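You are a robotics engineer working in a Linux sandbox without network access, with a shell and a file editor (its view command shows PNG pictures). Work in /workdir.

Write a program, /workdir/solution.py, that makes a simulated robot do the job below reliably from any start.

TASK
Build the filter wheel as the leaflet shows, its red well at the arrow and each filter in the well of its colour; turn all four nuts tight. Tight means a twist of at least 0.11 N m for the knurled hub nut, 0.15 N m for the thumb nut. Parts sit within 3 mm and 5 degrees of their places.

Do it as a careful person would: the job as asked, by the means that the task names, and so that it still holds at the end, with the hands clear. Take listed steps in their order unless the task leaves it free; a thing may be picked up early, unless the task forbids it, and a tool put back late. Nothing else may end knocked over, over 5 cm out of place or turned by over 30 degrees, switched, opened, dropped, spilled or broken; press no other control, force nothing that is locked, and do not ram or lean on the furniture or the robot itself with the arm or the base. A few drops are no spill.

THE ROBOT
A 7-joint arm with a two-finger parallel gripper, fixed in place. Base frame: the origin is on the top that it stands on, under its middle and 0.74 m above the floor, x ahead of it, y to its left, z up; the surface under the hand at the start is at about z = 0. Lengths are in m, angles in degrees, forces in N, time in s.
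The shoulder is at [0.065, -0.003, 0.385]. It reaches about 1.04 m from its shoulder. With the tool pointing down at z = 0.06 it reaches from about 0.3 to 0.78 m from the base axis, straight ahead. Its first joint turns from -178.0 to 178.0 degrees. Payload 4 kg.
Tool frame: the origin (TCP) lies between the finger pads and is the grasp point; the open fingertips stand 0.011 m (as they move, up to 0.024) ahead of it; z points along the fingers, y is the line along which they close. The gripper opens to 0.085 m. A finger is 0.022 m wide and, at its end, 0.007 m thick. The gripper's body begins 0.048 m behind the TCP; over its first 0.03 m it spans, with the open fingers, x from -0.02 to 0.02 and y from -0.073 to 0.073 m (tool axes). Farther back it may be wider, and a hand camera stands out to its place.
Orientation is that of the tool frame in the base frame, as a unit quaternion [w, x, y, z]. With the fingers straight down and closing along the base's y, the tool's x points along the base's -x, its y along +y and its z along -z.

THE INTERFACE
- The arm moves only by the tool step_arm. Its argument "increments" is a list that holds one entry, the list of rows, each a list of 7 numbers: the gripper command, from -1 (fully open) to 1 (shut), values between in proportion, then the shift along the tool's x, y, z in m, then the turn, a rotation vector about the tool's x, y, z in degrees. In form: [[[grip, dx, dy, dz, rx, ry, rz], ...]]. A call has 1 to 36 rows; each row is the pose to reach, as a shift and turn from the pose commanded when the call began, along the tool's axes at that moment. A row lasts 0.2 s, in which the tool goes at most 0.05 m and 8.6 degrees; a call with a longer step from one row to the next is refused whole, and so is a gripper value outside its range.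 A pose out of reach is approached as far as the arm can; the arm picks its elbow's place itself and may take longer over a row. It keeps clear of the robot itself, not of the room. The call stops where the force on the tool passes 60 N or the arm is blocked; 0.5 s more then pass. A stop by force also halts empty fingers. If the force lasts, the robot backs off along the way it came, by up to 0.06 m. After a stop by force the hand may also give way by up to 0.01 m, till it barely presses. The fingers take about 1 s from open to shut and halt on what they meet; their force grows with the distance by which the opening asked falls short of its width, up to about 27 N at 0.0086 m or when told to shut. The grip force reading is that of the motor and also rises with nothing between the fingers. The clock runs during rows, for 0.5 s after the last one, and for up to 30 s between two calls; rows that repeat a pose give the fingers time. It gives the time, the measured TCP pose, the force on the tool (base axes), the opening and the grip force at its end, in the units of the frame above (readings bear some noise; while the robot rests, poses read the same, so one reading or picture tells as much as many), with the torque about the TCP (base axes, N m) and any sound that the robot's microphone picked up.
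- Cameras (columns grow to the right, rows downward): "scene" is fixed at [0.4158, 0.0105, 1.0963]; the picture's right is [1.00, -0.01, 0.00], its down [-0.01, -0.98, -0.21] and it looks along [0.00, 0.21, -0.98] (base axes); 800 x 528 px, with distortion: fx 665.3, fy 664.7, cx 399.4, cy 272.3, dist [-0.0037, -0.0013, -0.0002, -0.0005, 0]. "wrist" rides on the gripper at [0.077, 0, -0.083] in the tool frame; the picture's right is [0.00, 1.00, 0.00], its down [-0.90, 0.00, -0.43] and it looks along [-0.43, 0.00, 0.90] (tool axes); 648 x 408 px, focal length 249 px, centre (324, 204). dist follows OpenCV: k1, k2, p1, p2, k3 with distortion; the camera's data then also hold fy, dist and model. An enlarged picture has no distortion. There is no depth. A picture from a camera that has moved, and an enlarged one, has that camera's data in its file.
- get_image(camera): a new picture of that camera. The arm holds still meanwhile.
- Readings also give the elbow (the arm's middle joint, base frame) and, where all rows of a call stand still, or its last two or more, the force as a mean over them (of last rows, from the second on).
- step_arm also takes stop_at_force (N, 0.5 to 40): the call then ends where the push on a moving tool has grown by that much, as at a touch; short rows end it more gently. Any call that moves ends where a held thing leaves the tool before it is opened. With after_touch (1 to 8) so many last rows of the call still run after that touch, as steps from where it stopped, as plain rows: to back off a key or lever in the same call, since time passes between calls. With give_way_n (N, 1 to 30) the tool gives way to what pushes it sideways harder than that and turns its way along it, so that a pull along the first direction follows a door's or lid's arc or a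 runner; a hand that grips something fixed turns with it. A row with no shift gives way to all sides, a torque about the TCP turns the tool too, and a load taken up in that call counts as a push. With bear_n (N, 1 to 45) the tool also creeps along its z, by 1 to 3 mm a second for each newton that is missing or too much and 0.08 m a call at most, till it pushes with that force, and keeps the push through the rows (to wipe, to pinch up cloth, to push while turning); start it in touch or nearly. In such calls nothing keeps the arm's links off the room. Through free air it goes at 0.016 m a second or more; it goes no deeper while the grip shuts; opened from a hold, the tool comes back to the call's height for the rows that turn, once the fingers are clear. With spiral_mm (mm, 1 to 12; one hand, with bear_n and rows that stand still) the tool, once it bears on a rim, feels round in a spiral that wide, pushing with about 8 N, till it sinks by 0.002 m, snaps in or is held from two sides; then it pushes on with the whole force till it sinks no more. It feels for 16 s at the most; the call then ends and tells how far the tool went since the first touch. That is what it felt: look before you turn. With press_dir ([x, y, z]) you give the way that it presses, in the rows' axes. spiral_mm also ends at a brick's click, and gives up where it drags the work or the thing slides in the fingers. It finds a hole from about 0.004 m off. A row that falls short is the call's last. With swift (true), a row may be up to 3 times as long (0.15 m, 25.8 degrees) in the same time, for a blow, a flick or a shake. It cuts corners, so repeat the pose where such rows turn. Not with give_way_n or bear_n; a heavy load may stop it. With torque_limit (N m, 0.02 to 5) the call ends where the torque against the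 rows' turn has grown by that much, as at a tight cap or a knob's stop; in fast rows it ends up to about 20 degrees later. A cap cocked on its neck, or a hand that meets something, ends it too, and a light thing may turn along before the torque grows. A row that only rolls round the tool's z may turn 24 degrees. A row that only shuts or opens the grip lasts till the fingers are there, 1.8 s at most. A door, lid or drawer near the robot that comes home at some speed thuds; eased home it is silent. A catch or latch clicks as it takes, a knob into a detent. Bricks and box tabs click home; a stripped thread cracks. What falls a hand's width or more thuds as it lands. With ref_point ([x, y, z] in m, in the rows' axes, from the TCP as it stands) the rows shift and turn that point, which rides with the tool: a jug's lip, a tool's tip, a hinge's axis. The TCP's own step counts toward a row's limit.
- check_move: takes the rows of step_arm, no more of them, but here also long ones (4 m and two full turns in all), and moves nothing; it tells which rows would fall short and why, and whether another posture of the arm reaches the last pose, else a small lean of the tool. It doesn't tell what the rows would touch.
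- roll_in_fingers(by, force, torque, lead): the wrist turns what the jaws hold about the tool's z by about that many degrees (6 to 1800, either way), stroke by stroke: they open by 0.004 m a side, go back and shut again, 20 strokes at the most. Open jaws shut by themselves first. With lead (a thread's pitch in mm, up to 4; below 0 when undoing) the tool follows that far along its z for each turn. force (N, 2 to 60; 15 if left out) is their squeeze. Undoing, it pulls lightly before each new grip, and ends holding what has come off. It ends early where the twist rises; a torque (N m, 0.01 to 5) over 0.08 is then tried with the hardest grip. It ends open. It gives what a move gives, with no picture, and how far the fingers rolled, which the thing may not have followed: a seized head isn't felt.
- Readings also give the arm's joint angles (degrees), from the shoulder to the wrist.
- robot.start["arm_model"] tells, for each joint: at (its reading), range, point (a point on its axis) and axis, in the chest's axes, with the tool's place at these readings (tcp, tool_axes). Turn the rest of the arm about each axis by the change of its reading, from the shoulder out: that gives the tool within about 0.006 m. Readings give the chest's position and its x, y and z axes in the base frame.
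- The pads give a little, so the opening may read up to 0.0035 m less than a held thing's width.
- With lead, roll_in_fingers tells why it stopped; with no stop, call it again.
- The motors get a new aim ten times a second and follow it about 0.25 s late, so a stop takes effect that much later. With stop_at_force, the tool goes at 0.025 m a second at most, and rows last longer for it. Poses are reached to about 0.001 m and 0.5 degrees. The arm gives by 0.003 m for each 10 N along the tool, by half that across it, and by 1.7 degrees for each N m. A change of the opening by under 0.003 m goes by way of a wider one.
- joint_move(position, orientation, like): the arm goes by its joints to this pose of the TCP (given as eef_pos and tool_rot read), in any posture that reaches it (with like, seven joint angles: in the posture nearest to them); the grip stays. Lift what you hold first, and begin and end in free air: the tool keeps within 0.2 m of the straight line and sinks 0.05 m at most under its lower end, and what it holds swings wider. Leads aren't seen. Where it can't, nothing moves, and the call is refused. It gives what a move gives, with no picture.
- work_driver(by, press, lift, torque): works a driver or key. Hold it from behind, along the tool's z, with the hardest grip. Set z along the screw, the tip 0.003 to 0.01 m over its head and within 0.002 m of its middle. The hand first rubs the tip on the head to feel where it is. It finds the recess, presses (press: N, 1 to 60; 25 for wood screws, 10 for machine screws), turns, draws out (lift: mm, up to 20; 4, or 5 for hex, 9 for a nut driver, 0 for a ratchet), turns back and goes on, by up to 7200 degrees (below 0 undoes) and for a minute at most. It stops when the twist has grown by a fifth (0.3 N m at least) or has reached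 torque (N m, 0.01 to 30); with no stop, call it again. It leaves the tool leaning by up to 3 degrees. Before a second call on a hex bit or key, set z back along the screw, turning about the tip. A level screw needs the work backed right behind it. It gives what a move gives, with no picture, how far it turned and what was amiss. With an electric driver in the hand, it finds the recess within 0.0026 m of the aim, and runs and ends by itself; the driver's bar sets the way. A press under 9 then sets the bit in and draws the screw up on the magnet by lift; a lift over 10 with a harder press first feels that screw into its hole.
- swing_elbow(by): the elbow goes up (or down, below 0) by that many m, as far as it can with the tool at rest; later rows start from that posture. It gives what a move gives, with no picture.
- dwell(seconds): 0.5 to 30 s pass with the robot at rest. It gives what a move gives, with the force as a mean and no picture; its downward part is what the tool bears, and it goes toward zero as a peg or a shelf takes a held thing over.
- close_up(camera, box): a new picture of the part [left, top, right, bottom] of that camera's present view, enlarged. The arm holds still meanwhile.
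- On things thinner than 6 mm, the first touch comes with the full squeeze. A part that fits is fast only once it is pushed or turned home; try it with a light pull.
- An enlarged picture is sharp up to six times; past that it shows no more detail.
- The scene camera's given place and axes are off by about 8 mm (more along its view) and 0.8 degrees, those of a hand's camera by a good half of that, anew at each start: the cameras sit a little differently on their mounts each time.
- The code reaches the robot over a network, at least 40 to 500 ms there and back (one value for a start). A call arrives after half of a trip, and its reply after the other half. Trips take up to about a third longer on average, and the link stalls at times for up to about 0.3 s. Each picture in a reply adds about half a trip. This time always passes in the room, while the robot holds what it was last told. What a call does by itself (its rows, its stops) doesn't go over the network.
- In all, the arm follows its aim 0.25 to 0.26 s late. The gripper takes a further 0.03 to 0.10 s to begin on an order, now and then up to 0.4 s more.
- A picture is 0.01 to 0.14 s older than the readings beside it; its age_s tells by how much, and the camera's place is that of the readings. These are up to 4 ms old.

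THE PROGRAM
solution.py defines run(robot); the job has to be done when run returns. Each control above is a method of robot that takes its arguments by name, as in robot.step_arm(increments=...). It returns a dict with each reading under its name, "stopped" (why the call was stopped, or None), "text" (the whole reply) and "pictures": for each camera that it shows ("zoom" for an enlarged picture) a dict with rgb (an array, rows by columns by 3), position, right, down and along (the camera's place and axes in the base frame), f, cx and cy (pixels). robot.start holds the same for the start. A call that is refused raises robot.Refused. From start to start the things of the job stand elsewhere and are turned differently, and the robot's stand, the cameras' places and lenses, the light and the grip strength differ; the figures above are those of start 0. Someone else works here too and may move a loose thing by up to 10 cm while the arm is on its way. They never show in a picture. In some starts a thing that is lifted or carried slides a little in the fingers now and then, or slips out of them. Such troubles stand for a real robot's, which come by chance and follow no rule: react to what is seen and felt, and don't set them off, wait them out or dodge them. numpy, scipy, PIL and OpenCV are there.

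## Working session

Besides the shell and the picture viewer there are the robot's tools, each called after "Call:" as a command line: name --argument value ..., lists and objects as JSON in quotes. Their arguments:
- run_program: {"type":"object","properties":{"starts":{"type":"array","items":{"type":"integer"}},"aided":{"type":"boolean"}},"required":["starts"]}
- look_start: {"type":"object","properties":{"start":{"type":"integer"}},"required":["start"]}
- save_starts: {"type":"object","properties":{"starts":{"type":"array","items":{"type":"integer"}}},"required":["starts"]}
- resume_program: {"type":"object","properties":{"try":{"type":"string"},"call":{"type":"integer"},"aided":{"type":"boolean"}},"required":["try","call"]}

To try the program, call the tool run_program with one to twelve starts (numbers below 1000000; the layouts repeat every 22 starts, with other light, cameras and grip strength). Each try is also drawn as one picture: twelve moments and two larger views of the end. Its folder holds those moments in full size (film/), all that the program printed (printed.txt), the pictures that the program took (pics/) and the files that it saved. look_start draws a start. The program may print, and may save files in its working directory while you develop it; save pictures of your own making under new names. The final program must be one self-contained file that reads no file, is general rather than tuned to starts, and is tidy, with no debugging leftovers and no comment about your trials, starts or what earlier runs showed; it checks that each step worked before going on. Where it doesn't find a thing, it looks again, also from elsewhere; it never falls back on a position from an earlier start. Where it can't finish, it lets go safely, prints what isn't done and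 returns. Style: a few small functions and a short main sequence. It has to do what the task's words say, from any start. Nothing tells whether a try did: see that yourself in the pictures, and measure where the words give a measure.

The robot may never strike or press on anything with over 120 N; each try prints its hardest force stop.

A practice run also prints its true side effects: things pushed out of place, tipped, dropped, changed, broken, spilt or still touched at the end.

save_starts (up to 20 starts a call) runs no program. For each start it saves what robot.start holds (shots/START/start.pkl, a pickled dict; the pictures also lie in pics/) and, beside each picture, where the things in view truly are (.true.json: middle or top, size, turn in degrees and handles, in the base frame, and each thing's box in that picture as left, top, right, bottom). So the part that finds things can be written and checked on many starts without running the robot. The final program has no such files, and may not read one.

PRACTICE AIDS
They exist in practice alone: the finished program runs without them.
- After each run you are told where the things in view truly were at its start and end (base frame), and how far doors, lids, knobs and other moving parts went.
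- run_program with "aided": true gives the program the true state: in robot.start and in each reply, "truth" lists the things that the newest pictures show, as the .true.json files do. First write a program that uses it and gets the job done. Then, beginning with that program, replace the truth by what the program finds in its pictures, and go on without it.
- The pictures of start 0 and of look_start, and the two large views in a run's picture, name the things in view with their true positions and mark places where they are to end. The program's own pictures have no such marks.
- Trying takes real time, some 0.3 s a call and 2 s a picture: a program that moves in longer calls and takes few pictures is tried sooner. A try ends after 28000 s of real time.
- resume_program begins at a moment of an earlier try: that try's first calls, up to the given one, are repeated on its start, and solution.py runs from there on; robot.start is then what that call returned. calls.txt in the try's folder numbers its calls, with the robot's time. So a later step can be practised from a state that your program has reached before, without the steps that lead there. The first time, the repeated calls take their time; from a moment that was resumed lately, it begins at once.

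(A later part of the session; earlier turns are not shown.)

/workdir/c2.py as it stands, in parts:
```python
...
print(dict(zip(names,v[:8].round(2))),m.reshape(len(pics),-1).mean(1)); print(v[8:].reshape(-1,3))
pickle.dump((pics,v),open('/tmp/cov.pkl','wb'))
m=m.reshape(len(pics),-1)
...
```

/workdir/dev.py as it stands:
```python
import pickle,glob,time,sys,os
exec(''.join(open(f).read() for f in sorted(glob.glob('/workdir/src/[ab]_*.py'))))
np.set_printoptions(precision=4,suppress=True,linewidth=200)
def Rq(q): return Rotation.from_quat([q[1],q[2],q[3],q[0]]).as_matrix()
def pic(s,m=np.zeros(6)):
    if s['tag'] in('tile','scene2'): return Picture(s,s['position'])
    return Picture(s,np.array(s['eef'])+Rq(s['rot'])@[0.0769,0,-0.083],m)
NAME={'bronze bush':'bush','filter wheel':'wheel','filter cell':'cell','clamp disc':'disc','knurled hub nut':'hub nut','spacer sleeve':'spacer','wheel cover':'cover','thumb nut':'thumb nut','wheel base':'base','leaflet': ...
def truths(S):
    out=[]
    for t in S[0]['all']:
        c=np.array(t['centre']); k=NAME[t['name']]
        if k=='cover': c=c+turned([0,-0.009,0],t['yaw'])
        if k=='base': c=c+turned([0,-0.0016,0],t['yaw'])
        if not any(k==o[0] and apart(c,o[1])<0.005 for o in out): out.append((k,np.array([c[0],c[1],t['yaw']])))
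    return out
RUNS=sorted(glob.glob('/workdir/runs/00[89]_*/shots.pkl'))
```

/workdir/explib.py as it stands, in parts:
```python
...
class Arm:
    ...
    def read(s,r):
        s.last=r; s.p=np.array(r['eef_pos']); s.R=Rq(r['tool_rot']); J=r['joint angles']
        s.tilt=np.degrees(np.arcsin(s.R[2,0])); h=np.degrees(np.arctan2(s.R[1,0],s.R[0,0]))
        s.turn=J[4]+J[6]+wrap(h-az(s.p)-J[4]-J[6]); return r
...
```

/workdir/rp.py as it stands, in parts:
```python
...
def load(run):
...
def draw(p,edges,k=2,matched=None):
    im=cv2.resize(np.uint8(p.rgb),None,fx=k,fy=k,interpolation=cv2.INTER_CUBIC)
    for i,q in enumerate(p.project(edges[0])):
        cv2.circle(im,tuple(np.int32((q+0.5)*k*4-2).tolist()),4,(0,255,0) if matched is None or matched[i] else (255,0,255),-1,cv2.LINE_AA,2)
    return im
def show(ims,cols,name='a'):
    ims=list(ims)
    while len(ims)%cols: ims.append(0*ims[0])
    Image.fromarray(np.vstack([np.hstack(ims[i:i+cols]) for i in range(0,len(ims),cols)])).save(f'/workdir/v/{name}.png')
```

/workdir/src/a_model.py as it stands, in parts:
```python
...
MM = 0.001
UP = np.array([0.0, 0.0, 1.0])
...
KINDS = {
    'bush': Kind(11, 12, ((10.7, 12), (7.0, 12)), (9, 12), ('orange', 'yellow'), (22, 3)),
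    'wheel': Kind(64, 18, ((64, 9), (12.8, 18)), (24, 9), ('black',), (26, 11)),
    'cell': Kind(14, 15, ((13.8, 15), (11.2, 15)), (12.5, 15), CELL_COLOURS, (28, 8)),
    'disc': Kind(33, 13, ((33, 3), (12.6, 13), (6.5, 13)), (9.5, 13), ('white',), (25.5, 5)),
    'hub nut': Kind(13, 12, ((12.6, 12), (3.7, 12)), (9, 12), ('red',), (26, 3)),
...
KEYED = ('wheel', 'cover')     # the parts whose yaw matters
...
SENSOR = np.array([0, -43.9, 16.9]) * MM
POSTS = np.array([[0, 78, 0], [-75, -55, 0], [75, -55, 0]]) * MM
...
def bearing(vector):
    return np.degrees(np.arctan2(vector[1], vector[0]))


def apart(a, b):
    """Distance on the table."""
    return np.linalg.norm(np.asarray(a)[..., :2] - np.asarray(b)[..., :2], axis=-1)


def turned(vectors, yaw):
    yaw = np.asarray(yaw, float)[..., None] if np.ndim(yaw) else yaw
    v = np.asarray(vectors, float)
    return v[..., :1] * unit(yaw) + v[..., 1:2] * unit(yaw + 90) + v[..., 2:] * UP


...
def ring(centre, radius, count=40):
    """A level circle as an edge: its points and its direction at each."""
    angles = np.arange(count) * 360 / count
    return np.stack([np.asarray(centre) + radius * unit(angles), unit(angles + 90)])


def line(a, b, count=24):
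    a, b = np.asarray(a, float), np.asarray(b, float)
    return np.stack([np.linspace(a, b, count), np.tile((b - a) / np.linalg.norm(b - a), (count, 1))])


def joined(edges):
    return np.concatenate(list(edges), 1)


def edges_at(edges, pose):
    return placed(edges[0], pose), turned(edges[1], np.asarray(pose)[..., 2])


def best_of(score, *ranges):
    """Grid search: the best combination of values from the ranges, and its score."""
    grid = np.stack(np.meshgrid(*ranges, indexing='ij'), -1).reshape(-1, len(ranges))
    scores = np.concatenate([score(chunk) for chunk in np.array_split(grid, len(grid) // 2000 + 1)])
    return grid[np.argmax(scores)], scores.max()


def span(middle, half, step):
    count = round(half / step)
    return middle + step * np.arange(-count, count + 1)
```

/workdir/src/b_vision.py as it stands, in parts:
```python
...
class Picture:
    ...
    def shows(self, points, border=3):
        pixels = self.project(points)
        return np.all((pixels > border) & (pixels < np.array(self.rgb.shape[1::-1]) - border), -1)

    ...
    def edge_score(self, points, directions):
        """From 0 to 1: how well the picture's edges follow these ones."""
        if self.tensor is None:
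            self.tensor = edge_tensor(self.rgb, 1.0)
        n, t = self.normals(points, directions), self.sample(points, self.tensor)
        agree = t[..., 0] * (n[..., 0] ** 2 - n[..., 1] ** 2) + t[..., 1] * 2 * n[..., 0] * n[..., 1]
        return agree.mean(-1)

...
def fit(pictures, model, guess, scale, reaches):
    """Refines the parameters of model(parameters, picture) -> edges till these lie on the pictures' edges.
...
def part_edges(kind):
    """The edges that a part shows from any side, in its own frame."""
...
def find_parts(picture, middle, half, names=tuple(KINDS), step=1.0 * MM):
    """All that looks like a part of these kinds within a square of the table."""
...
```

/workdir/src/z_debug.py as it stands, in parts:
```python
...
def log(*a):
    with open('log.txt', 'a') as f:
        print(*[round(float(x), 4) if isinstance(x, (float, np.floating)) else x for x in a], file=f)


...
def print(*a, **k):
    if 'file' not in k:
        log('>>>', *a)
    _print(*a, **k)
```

```bash
cd /workdir; cat > h1.py <<'EOF'
exec(open('rp.py').read())
def num(l): return [float(x) for x in re.findall(r'-?\d+\.\d*(?:e-?\d+)?',l)]
cases=[]; loc=[]; seat=[]
for run in('011_start0','011_start13','011_start15'):
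    P=load(run); i=0; prev=''
    for l in open(f'runs/{run}/log.txt'):
        if l.startswith('calibration'): i=10+int(l.split()[-1])
        elif l.startswith('located'):
            kind=next(k for k in KINDS if l[8:].startswith(k)); pose=np.array(num(l)[3:6]); col=l[8+len(kind):].split()[0]; loc.append((run,i+1,kind,col,pose,P(i+1))); i+=2
        elif l.startswith('NOT THERE'): i+=1
        elif l.startswith('picked'): first=True; tilt=num(l)[4]
        elif l.startswith('  in hand'):
            p=P(i)
            if first:
                off=(pose*[1,1,0]-p.tcp)@p.tool*[1,0,1]; yaw=pose[2]-bearing(p.tool[:,0]); up=UP@p.tool
            if abs(tilt)<1: cases.append((run,i,kind,col,first,off,yaw,p))
            first=False; i+=1
        elif l.startswith('  base') and not prev.startswith('  base'): i+=1
        elif l.startswith('  seated'): seat.append((run,i,kind,col,P(i))); i+=1
        elif l.startswith('>>>') and ':' in l: i+=2
        elif l.startswith('SEARCH'): print('search',l)
        prev=l
    print(run,i,P.n)
pickle.dump((cases,loc,seat),open('/tmp/hand.pkl','wb'))
print(len(cases))
EOF
python3 h1.py
```

```text
011_start0 214 214
search SEARCH [0.156 0.308 0.   ]

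011_start13 187 188
search SEARCH [0.419 0.007 0.   ]

search SEARCH None

search SEARCH [0.303 0.176 0.   ]

search SEARCH [0.326 0.012 0.   ]

search SEARCH None

search SEARCH [0.303 0.176 0.   ]

search SEARCH [0.159 0.283 0.   ]

011_start15 193 216
168
```

```bash
cd /workdir; sed -i "s/elif l.startswith('SEARCH'): print('search',l)/elif l.startswith('SEARCH'): i+=9 if 'None' in l else 1/" h1.py; python3 h1.py; cat > h2.py <<'EOF'
exec(open('rp.py').read())
cases,loc,seat=pickle.load(open('/tmp/hand.pkl','rb'))
def tube(eye,centre,outer,inner,low,high):
    out=[]
    for r,sign in((outer,1),(inner,-1)):
        e=ring(centre,r*MM,48); 
        facing=sign*((e[0]-centre)*(eye-e[0]))[:,:2].sum(1)>0
        e[0][:,2]=np.where(facing,low,high)*MM
        out.append(e)
    return joined(out)
def exact(kind,eye):
    if kind=='cover': return joined([tube(eye,np.zeros(3),21.4,16.45,6.5,18.4),tube(eye,SENSOR*[1,1,0],16.4,12.7,6.5,13.4)])
    if kind=='spacer': return joined([ring(UP*37.4*MM,r*MM) for r in (7.5,4.4)])
    return part_edges(kind)
def sight(c):
    run,i,kind,col,first,off,yaw,p=c
    foot=p.tcp+p.tool@off; head=bearing(p.tool[:,0])
    pts,dirs=(turned(a,head+yaw) for a in exact(kind,turned(p.position-foot,-head-yaw)))
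    def edges(x,y,pitch=0,spin=0):
        R=Rotation.from_rotvec(p.tool@[0,pitch,spin],degrees=True).as_matrix()
        top=UP*KINDS[kind].height*MM
        return (pts-top)@R.T+top+foot+p.tool@[x*MM,y*MM,0],dirs@R.T
    rough,score=best_of(lambda G:np.array([p.edge_score(*edges(*r)) for r in G]),span(0,8,.3),span(0,.6,.3))
    g=np.r_[rough,0,0] if kind in KEYED else rough
    v,m=fit([p],lambda v,_:edges(*v),g,np.ones(len(g)),[.8*MM,.5*MM])
    return v,m.mean(),score,edges(*v)
for k in KINDS:
    print('==',k)
    for c in cases:
        if c[2]==k:
            v,m,s,_=sight(c)
            print(('\n' if c[4] else '   ')+f'{c[0][9:]}:{c[1]} {c[3][:3] if k=="cell" else ""}',' '.join(f'{x:.1f}' for x in v),f'm{m:.2f} s{s:.2f}',end='')
    print()
EOF
python3 h2.py
```

```text
011_start0 214 214
011_start13 188 188
011_start15 216 216
168
== bush

0:17  0.5 0.1 m0.95 s0.46   0:19  0.5 0.3 m0.99 s0.52
13:17  -1.1 0.0 m0.91 s0.45   13:19  -1.2 0.0 m0.95 s0.47
13:24  -1.5 0.2 m0.81 s0.41   13:26  -1.6 0.1 m0.95 s0.45
15:17  0.8 -0.2 m0.89 s0.48   15:19  0.8 -0.1 m0.97 s0.49
== wheel

0:23  -0.3 0.2 -0.3 0.2 m0.77 s0.67   0:25  -0.2 0.2 -0.6 0.2 m0.77 s0.67
13:31  -1.0 -0.0 0.0 -0.0 m0.78 s0.71   13:33  -1.0 -0.0 0.1 0.0 m0.76 s0.70
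15:37  1.6 0.0 -0.3 0.0 m0.80 s0.69   15:39  1.8 0.0 -0.8 -0.0 m0.77 s0.60
== cell

0:29 gre -0.4 0.2 m0.97 s0.66   0:31 gre -0.3 0.3 m0.97 s0.68
0:35 yel -0.1 0.3 m0.94 s0.82   0:37 yel -0.1 0.2 m0.96 s0.81   0:39 yel -0.1 0.2 m0.99 s0.77   0:41 yel -0.5 0.3 m0.85 s0.60
0:46 yel 0.5 0.3 m0.90 s0.86   0:48 yel 0.6 0.2 m0.99 s0.76
0:52 red 0.3 0.2 m0.93 s0.83   0:54 red 0.3 0.2 m0.93 s0.76
0:58 whi -0.1 0.3 m0.96 s0.53   0:60 whi -0.1 0.3 m0.99 s0.53   0:62 whi -0.6 0.3 m0.99 s0.52
0:66 pur -0.4 0.3 m0.94 s0.64   0:68 pur -0.3 0.2 m0.99 s0.57
0:72 blu 0.1 0.4 m0.94 s0.76   0:74 blu 0.2 0.2 m0.90 s0.63
13:40 gre -1.8 -0.0 m0.89 s0.63   13:42 gre -1.8 0.1 m0.96 s0.73
13:46 yel -1.2 0.0 m0.93 s0.71   13:48 yel -0.9 -0.0 m0.96 s0.72
13:55 red -1.3 0.1 m0.96 s0.65   13:57 red -1.3 -0.0 m0.96 s0.67
13:61 whi -1.7 0.1 m0.93 s0.44   13:63 whi -1.8 0.0 m0.91 s0.59
13:70 pur -1.5 0.0 m0.96 s0.63   13:72 pur -1.5 0.0 m0.97 s0.67
13:76 blu 0.0 0.0 m0.91 s0.76   13:78 blu -0.1 0.1 m0.88 s0.72
15:43 gre -0.4 -0.0 m0.96 s0.63   15:45 gre -0.5 -0.1 m0.96 s0.68   15:47 gre -0.4 -0.1 m0.99 s0.57   15:49 gre -0.7 -0.0 m0.90 s0.61
15:53 yel 0.5 -0.0 m0.88 s0.82   15:55 yel 0.5 -0.0 m0.97 s0.82   15:57 yel 0.3 -0.1 m0.91 s0.67   15:59 yel 0.1 -0.1 m0.86 s0.60
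15:64 yel 0.2 -0.0 m0.96 s0.83   15:66 yel 0.3 -0.1 m0.99 s0.70   15:68 yel 0.1 -0.0 m0.93 s0.58   15:70 yel 0.1 -0.0 m0.93 s0.63
15:74 red 0.0 -0.1 m0.90 s0.78   15:76 red 0.1 -0.1 m0.90 s0.64
15:80 whi 0.1 -0.1 m0.97 s0.42
15:85 whi -0.3 -0.1 m0.94 s0.49   15:87 whi -0.5 -0.2 m0.95 s0.58
15:91 pur 0.4 -0.1 m0.97 s0.67   15:93 pur 0.5 -0.0 m1.00 s0.59   15:95 pur 0.3 0.0 m0.97 s0.58
15:99 blu -0.2 -0.1 m0.95 s0.68   15:101 blu -0.1 -0.1 m1.00 s0.57   15:103 blu -0.5 -0.1 m0.74 s0.50
== disc

0:78  -1.7 0.0 m0.82 s0.52   0:80  -1.6 0.2 m0.80 s0.57
13:85  -0.6 -0.0 m0.84 s0.61   13:87  -0.5 0.1 m0.82 s0.66
15:107  1.6 -0.1 m0.73 s0.52   15:109  1.7 -0.0 m0.76 s0.62
== hub nut

0:84  -0.5 0.2 m0.95 s0.63   0:86  -0.5 0.3 m0.90 s0.66
13:91  -1.0 0.1 m0.85 s0.50   13:93  -1.0 -0.0 m0.85 s0.55
15:116  -0.5 0.0 m0.99 s0.63   15:118  -0.7 -0.0 m0.91 s0.60
== spacer

0:90  -1.7 0.2 m1.00 s0.63   0:92  -2.0 0.2 m1.00 s0.73
0:96  -0.9 0.3 m0.99 s0.74   0:98  -0.8 0.3 m0.95 s0.59
0:103  -1.1 0.2 m1.00 s0.52   0:105  -1.0 0.4 m0.95 s0.48
0:110  -1.0 0.2 m1.00 s0.74   0:112  -0.9 0.2 m0.99 s0.54
0:117  -0.4 0.1 m1.00 s0.66   0:119  -0.7 0.5 m0.96 s0.59
0:124  -1.0 0.4 m1.00 s0.56   0:126  -0.9 0.2 m0.95 s0.58
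0:131  -0.9 0.3 m1.00 s0.83   0:133  -1.0 0.5 m0.96 s0.58
0:137  -2.0 0.4 m1.00 s0.61   0:139  -2.0 0.3 m1.00 s0.58
0:144  0.4 0.2 m0.94 s0.49   0:146  0.5 0.3 m1.00 s0.77
0:151  0.6 0.3 m0.99 s0.65   0:153  0.8 0.3 m1.00 s0.66
13:97  -2.0 0.1 m0.95 s0.35   13:99  -1.9 0.2 m1.00 s0.43
13:104  -1.3 0.2 m0.97 s0.54   13:106  -1.2 -0.2 m1.00 s0.49
13:111  -0.2 0.0 m1.00 s0.59   13:113  -0.6 -0.1 m1.00 s0.64
13:117  -0.7 -0.0 m1.00 s0.55   13:119  -0.8 0.0 m1.00 s0.55
13:124  -0.2 -0.1 m1.00 s0.57   13:126  -0.1 0.0 m1.00 s0.64
13:131  -1.1 0.0 m1.00 s0.62   13:133  -0.9 -0.1 m1.00 s0.58
13:137  -1.0 -0.1 m1.00 s0.42   13:139  -0.9 0.2 m1.00 s0.64
13:145  -1.9 -0.0 m0.99 s0.59   13:147  -2.3 -0.3 m1.00 s0.55
15:122  -0.4 0.2 m1.00 s0.56   15:124  -0.5 -0.1 m1.00 s0.67
15:129  0.6 -0.0 m1.00 s0.95   15:131  0.6 -0.2 m1.00 s0.59
15:135  -0.0 -0.0 m1.00 s0.85   15:137  0.1 -0.1 m0.94 s0.41
15:153  0.7 -0.3 m1.00 s0.49   15:155  0.7 -0.0 m1.00 s0.57
15:160  1.0 -0.1 m0.97 s0.43   15:162  0.9 -0.1 m1.00 s0.78
15:167  0.3 0.0 m0.97 s0.62   15:169  0.1 -0.1 m1.00 s0.55
15:174  -0.7 -0.2 m1.00 s0.48   15:176  -0.4 0.3 m1.00 s0.64
15:181  -0.3 -0.2 m0.97 s0.51   15:183  -0.1 -0.1 m1.00 s0.51
15:188  -0.1 -0.1 m0.99 s0.46   15:190  0.2 0.1 m1.00 s0.61
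== cover

0:157  -0.8 0.2 -0.0 -0.4 m0.80 s0.69   0:159  -0.7 0.2 -0.6 -0.5 m0.82 s0.64
0:164  0.6 0.2 -0.4 0.1 m0.84 s0.69   0:166  0.5 0.2 -0.0 0.7 m0.83 s0.67
0:171  0.5 0.3 -0.4 1.1 m0.83 s0.57   0:173  0.7 0.2 -0.3 1.9 m0.83 s0.53
0:178  -0.7 0.2 -0.1 1.5 m0.86 s0.57   0:180  -0.8 0.2 -0.8 -0.6 m0.62 s0.52
0:185  -0.4 0.2 -0.1 0.9 m0.91 s0.72   0:187  -0.5 0.2 -0.1 1.0 m0.90 s0.74
13:151  -1.3 -0.0 -0.0 -0.6 m0.65 s0.49   13:153  -1.3 -0.0 -0.1 -0.5 m0.65 s0.52
13:158  -0.9 0.0 0.1 0.5 m0.83 s0.68   13:160  -0.9 0.0 0.1 0.4 m0.82 s0.74
13:165  -0.8 0.0 0.1 0.5 m0.84 s0.69   13:167  -0.9 0.0 0.3 0.5 m0.83 s0.69
15:194  1.1 -0.1 -0.3 -0.6 m0.81 s0.64   15:196  0.9 -0.0 0.3 -0.6 m0.83 s0.66
15:201  1.0 -0.0 -0.2 1.3 m0.80 s0.57   15:203  1.1 -0.1 -0.8 1.5 m0.81 s0.50
== thumb nut

0:191  -0.8 0.4 m0.97 s0.55   0:193  -1.0 0.3 m0.96 s0.58
0:200  -0.3 0.1 m0.97 s0.59   0:202  -0.4 0.1 m0.99 s0.48
0:209  -0.3 0.1 m0.97 s0.59   0:211  -0.3 0.2 m0.91 s0.56
13:171  -1.3 -0.0 m1.00 s0.45   13:173  -1.4 0.1 m0.99 s0.51
13:177  -1.1 0.2 m0.97 s0.46   13:179  -1.1 0.0 m1.00 s0.50
13:183  -1.9 0.2 m0.97 s0.49   13:185  -1.9 -0.0 m0.94 s0.57
15:207  -0.6 -0.0 m0.97 s0.58   15:209  -0.6 0.0 m1.00 s0.61
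15:213  -0.1 -0.0 m0.99 s0.57   15:215  -0.2 0.1 m0.93 s0.53
```

```bash
cd /workdir; cat > c3.py <<'EOF'
exec(open('rp.py').read())
pics,v0=pickle.load(open('/tmp/cov.pkl','rb'))
def sil(edge,eye,low,high,inward=False):
    points,directions=edge
    facing=((np.cross(directions,UP)*(eye-points)).sum(1)>0)!=inward
    return np.stack([points+UP*MM*np.where(facing,low,high)[:,None],directions])
def cov(d,pose,p):
    eye=turned(p.position-pose*[1,1,0],-pose[2])
    hx,y0,y1,t,rh=d
    C=np.array([[-hx,y0,0],[hx,y0,0],[hx,y1,0],[-hx,y1,0]])*MM
    e=[sil(ring(c,r*MM,48),eye,6.5,h,k) for c,rr,h in((np.zeros(3),(21.4,16.45),18.4),(SENSOR*[1,1,0],(16.4,12.7),13.4)) for k,r in enumerate(rr)]
    e+=[sil(line(C[i-1]*.92+C[i]*.08,C[i-1]*.08+C[i]*.92,30),eye,0,t) for i in range(4)]
    e+=[ring(q+UP*t*MM,rh*MM,16) for q in POSTS]
    return edges_at(joined(e),pose)
poses=v0[8:].reshape(-1,3)
for j,(nm,rng) in enumerate((('hx',np.arange(82,94,.25)),('y0',np.arange(-76,-62,.25)),('y1',np.arange(84,98,.25)),('t',np.arange(3,9,.25)),('rh',np.arange(3,6,.125)))):
    if j==0: g=np.array([88,-70,90,6,4.])
    sc=[]
    for x in rng:
        d=g.copy(); d[j]=x; sc.append(np.mean([p.edge_score(*cov(d,q,p)) for p,q in zip(pics,poses)]))
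    g[j]=rng[np.argmax(sc)]; print(nm,g[j],np.round(np.array(sc)*1000-min(sc)*1000).astype(int))
def model(v,p):
    j=pics.index(p); return cov(v[:5],v[5+3*j:8+3*j],p)
v,m=fit(pics,model,np.r_[g,v0[8:]],np.r_[np.ones(5),np.tile([MM,MM,1],len(pics))],np.array([1,.7,.5,.5])*MM)
print(v[:5].round(2),m.reshape(len(pics),-1).mean(1)); print(v[5:].reshape(-1,3))
m=m.reshape(len(pics),-1)
show([draw(pics[j],model(v,pics[j]),1.5,m[j]) for j in (0,1,6,7,10,11)],2)
EOF
sed -i 's/np.int32((q+0.5)\*k\*4-2)/np.int32(np.clip((q+0.5)*k*4-2,-1e5,1e5))/' rp.py; python3 c3.py
```

```text
hx 87.75 [ 7  7  6  6  5  5  6  7  8  8 11 16 22 28 31 29 25 22 17 13 19 39 70 85 71 41 20 11  7  6  5  4  4  3  3  2  2  2  2  2  2  2  2  1  1  0  0  0]
y0 -68.0 [ 0  0  0  0  1  1  2  2  3  4  4  4  3  3  4  4  4  4  5  5  6  6  6  6  7  7  7  9 11 18 30 45 55 53 42 28 17 11  9  9 14 20 24 22 15  8  5  5  6  7  8  8  8  8  8  9]
y1 89.75 [5 4 5 4 4 4 4 4 4 4 4 4 4 4 4 3 3 4 5 6 4 3 5 6 5 3 3 2 2 2 1 1 1 1 1 1 1 1 1 1 1 1 1 2 2 1 1 1 1 1 1 0 0 0 0 0]
t 6.0 [  5   5   7  11  18  29  42  58  78 102 129 150 153 137 112  88  68  51  36  24  15   9   4   0]
rh 3.75 [ 6 10 14 19 24 27 28 28 25 21 16 11  8  5  3  2  1  0  0  0  0  0  0  1]
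[ 87.85 -68.01  89.73   5.8    3.8 ] [0.8028 0.6056 0.825  0.5944 0.3972 0.4056 0.8056 0.6028 0.8056 0.6167 0.8083 0.6083 0.8167 0.6278]
[[   0.558     0.3954   -4.0879]
 [   0.5595    0.3941   -3.8384]
 [   0.1175    0.3563   17.6029]
 [   0.1188    0.3561   17.1065]
 [   0.6088    0.3532 -111.8817]
 [   0.6096    0.3537 -111.7509]
 [   0.6001    0.2585  -83.3936]
 [   0.6       0.2591  -83.2885]
 [   0.6013    0.2573  -83.2306]
 [   0.6012    0.2577  -83.0673]
 [   0.6558   -0.1046  -42.989 ]
 [   0.6555   -0.1044  -43.0717]
 [   0.6122   -0.1447  -78.1128]
 [   0.6131   -0.1443  -78.5018]]
```

View /workdir/v/a.png

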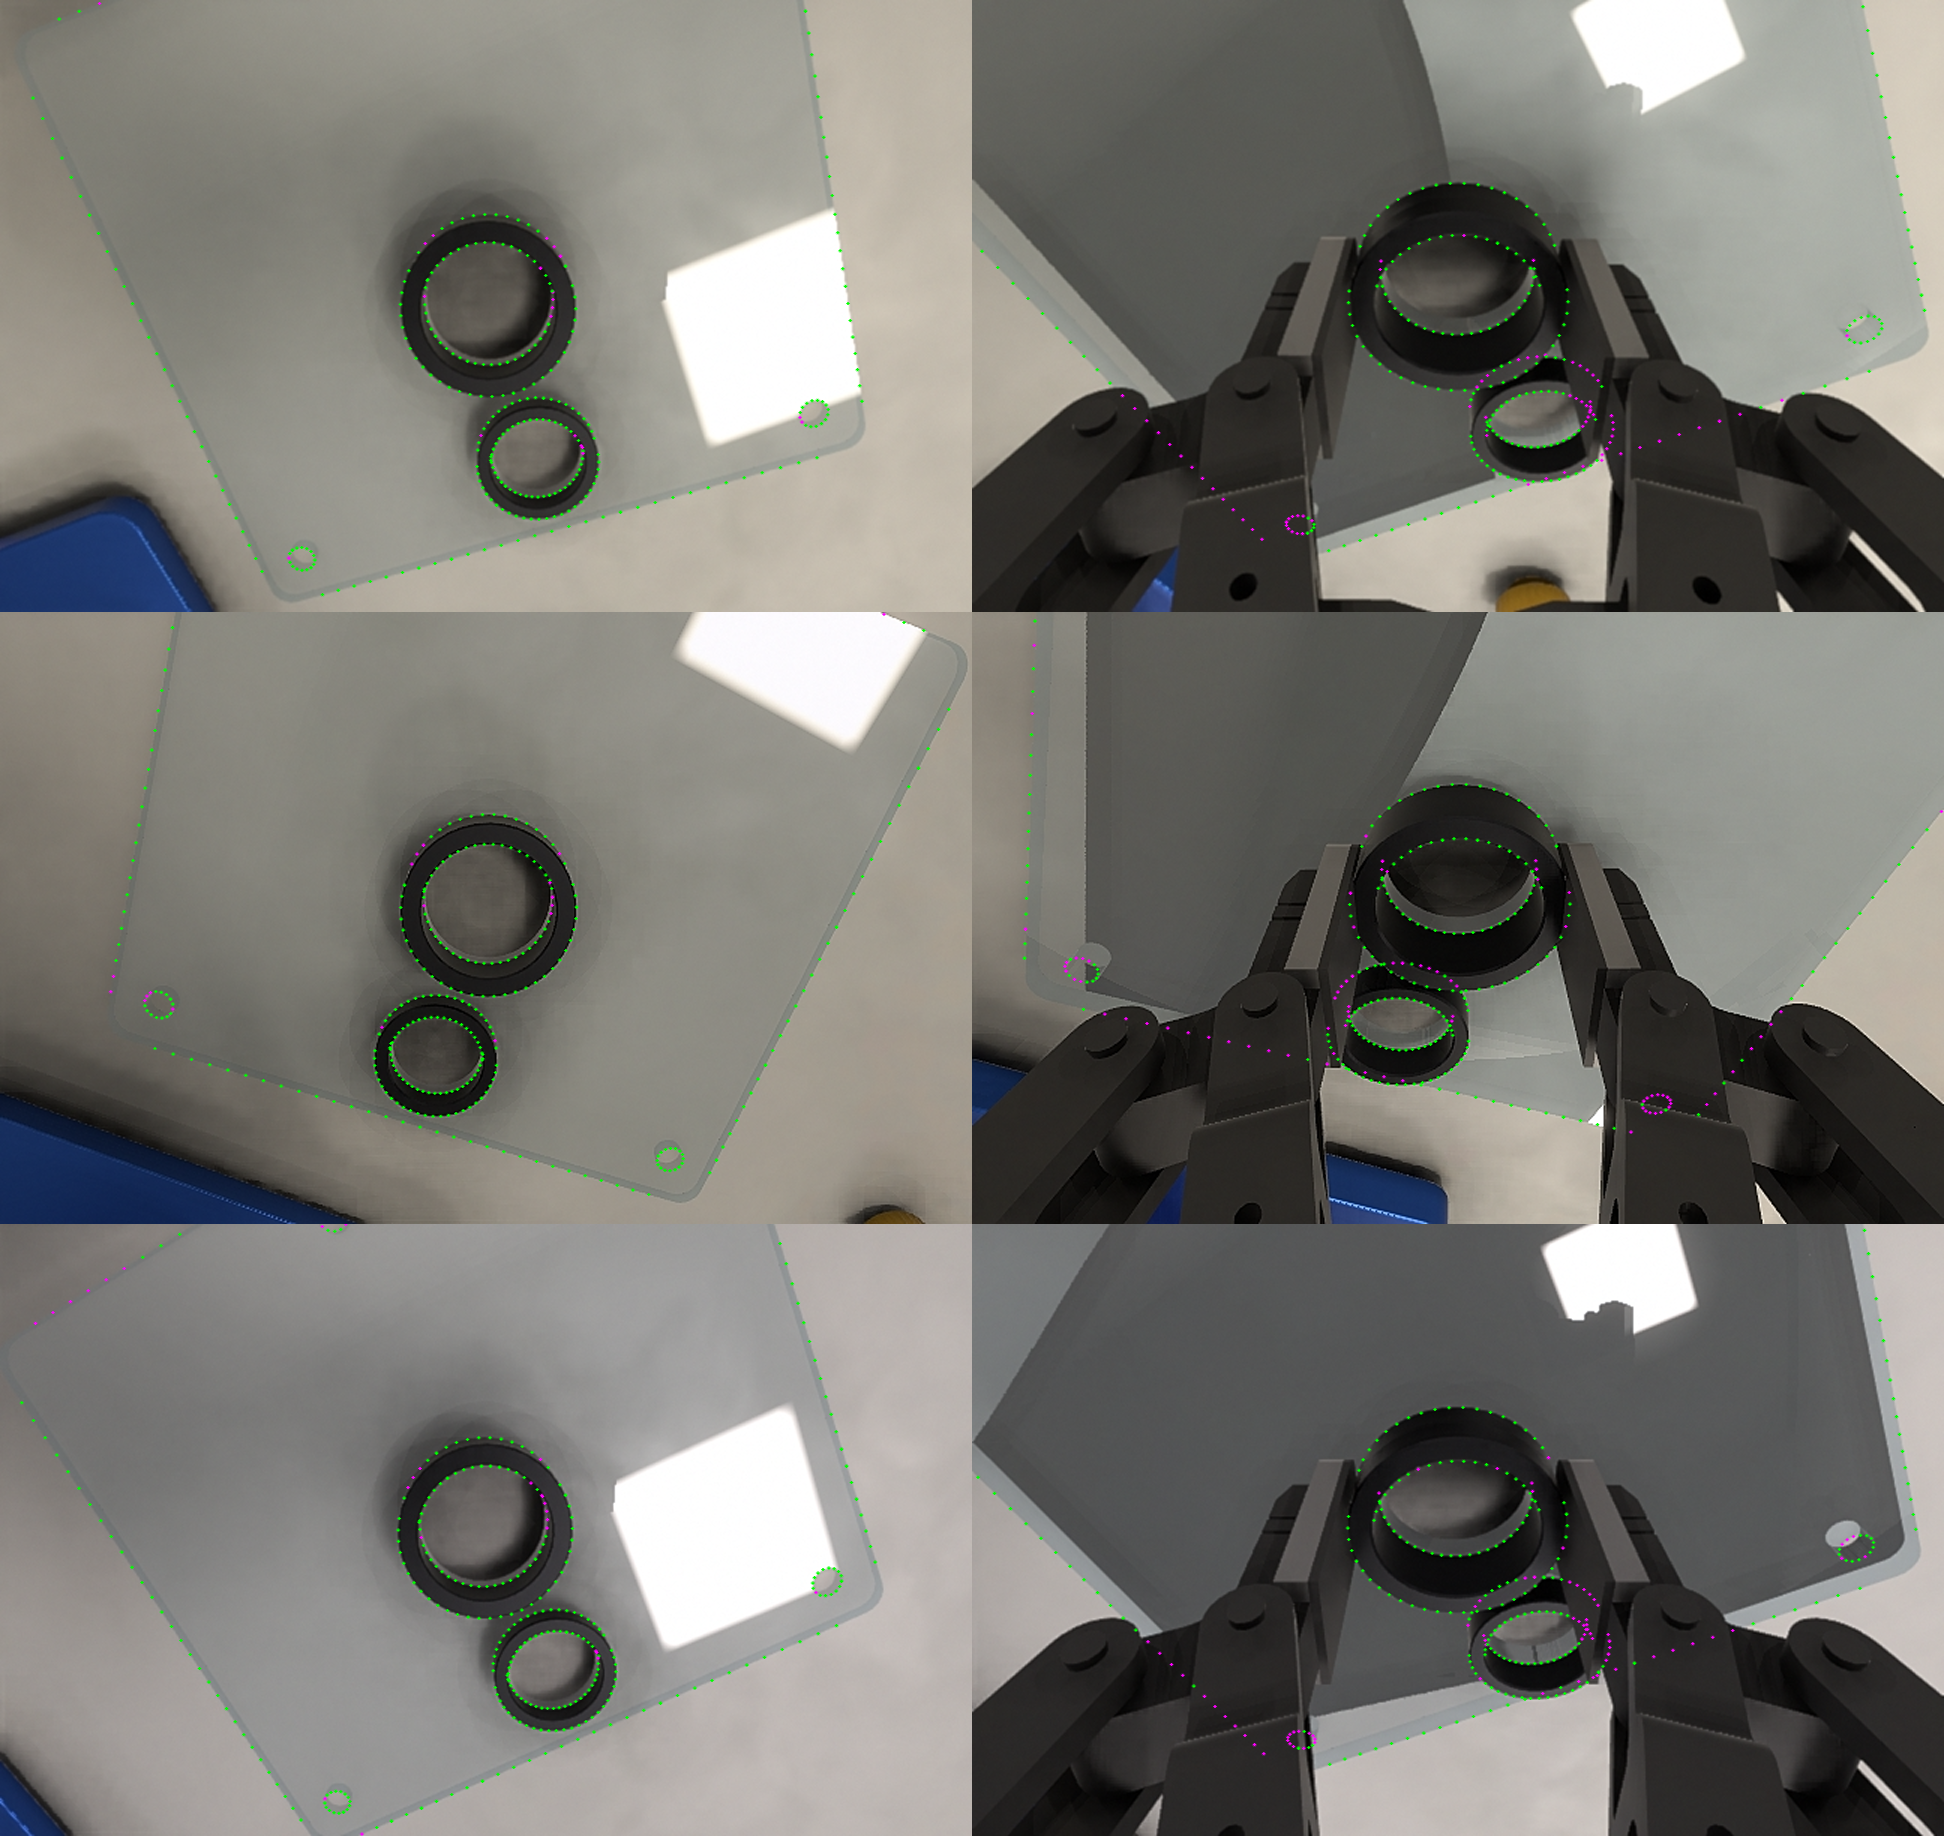

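```bash
cd /workdir; cat e1.py; grep -o '"range[^]]*]' -r start0 | head; python3 -c "
import pickle;s=pickle.load(open('shots/0/start.pkl','rb'));print([(j['range']) for j in s['arm_model']['joints']] if 'joints' in s['arm_model'] else s['arm_model'])"
```

```text
exec(open('dev.py').read())
for f in RUNS:
    S=pickle.load(open(f,'rb')); T=truths(S); B=[t[1] for t in T if t[0]=='base'][0]
    from PIL import Image; import json
    c=json.load(open(f[:-9]+'pics/000_scene.json')); c['rgb']=np.array(Image.open(f[:-9]+'pics/000_scene.png').convert('RGB'))
    p0=Picture(c,c['position']); lf,sc=find_leaflet(p0,B); b=find_base(p0,B,0.3); b=B if b is None else b
    t0=time.time(); L=[]
    for s in S:
        if s['tag']=='tile': L+=find_parts(pic(s),B,0.65)
    L=[l for l in distinct(L) if not behind_board(p0,lf,l.pose) and np.abs(turned(l.pose*[1,1,0]-b*[1,1,0],-b[2])).max()>0.1]; dt=time.time()-t0
    msg=[]; used=set()
    for k,p in T:
        if k in('base','leaflet'): continue
        m=[l for l in L if l.kind==k and apart(l.pose-(b-B),p)<0.03]
        if m: used.add(m[0]); msg.append(f'{k[:2]}{m[0].colour[0] if k=="cell" else ""}{m[0].score*100:.0f}'+(f'({wrap(m[0].pose[2]-p[2]):.0f})' if k in('wheel','cover') else ''))
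        else: msg.append(f'[{k}?{[(l.kind,round(l.score,2)) for l in L if apart(l.pose,p)<0.025][:2]}]')
    print(f[-17:-10],f'{dt:.1f}s lf{sc:.2f}',' '.join(sorted(msg)),'  FP',len(L)-len(used),' '.join(f'{l.kind[:2]}{l.colour[0]}{l.score*100:.0f}' for l in L if l not in used and l.score>0.38))
{'at': [62.24, 36.16, -6.39, 84.76, 4.38, 59.32, 110.34], 'range': [[-175.0, 175.0], [-126.0, 126.0], [-175.0, 175.0], [2.0, 145.0], [-175.0, 175.0], [-117.0, 117.0], [-175.0, 175.0]], 'point': [[0.06, 0.0, -0.1283], [0.0648, -0.0025, 0.0], [0.1282, 0.1044, 0.1699], [0.1802, 0.2166, 0.3402], [0.2367, 0.3872, 0.2343], [0.2682, 0.4726, 0.1802], [0.268, 0.4727, 0.0128]], 'axis': [[0.0, 0.0, 1.0], [-0.8849, 0.4658, 0.0], [-0.2748, -0.5221, -0.8074], [-0.9212, 0.3834, 0.0656], [-0.2993, -0.8064, 0.5101], [-0.9375, 0.3479, 0.0], [-0.0001, -0.0001, 1.0]], 'slides': [False, False, False, False, False, False, False], 'tcp': [0.2681, 0.4727, -0.1293], 'tool_axes': [[-1.0, 0.0004, -0.0001], [0.0003, 1.0, 0.0001], [0.0001, 0.0001, -1.0]]}
```

```bash
cd /workdir; cat > e5.py <<'EOF'
exec(open('dev.py').read())
import dataclasses
res={}
for f in RUNS:
    S=pickle.load(open(f,'rb')); T=truths(S)
    ps=[(s['tag'],pic(s)) for s in S]
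    for k,p in T:
        if k!='spacer': continue
        for grp in('tile','w'):
            row=[]
            for rings in ((7.7,3.8),(7.6,4.1),(7.5,4.4)):
                KINDS['spacer']=dataclasses.replace(KINDS['spacer'],rings=tuple((r,37.4) for r in rings))
                L=[l.score for tag,q in ps if (tag=='tile')==(grp=='tile') and tag!='scene2' and q.shows(p*[1,1,0]) for l in find_parts(q,p,0.05,('spacer',)) if apart(l.pose,p)<0.035]
                row.append(max(L,default=0))
            res.setdefault(grp,[]).append(row)
for g in res:
    a=np.array(res[g]); a=a[a.max(1)>0]; print(g,len(a),a.mean(0),np.sort(a,0)[:5].T)
EOF
time python3 e5.py
```

```text
tile 43 [0.58   0.5352 0.49  ] [[0.3674 0.454  0.4646 0.4708 0.4841]
 [0.     0.3385 0.4141 0.424  0.4416]
 [0.     0.     0.3592 0.3724 0.3792]]
w 48 [0.7102 0.6903 0.6517] [[0.5579 0.5632 0.5703 0.5749 0.5857]
 [0.5228 0.5393 0.5485 0.5488 0.5632]
 [0.4811 0.5033 0.5129 0.5137 0.5274]]
real	0m25.237s
user	0m24.053s
sys	0m0.900s
```

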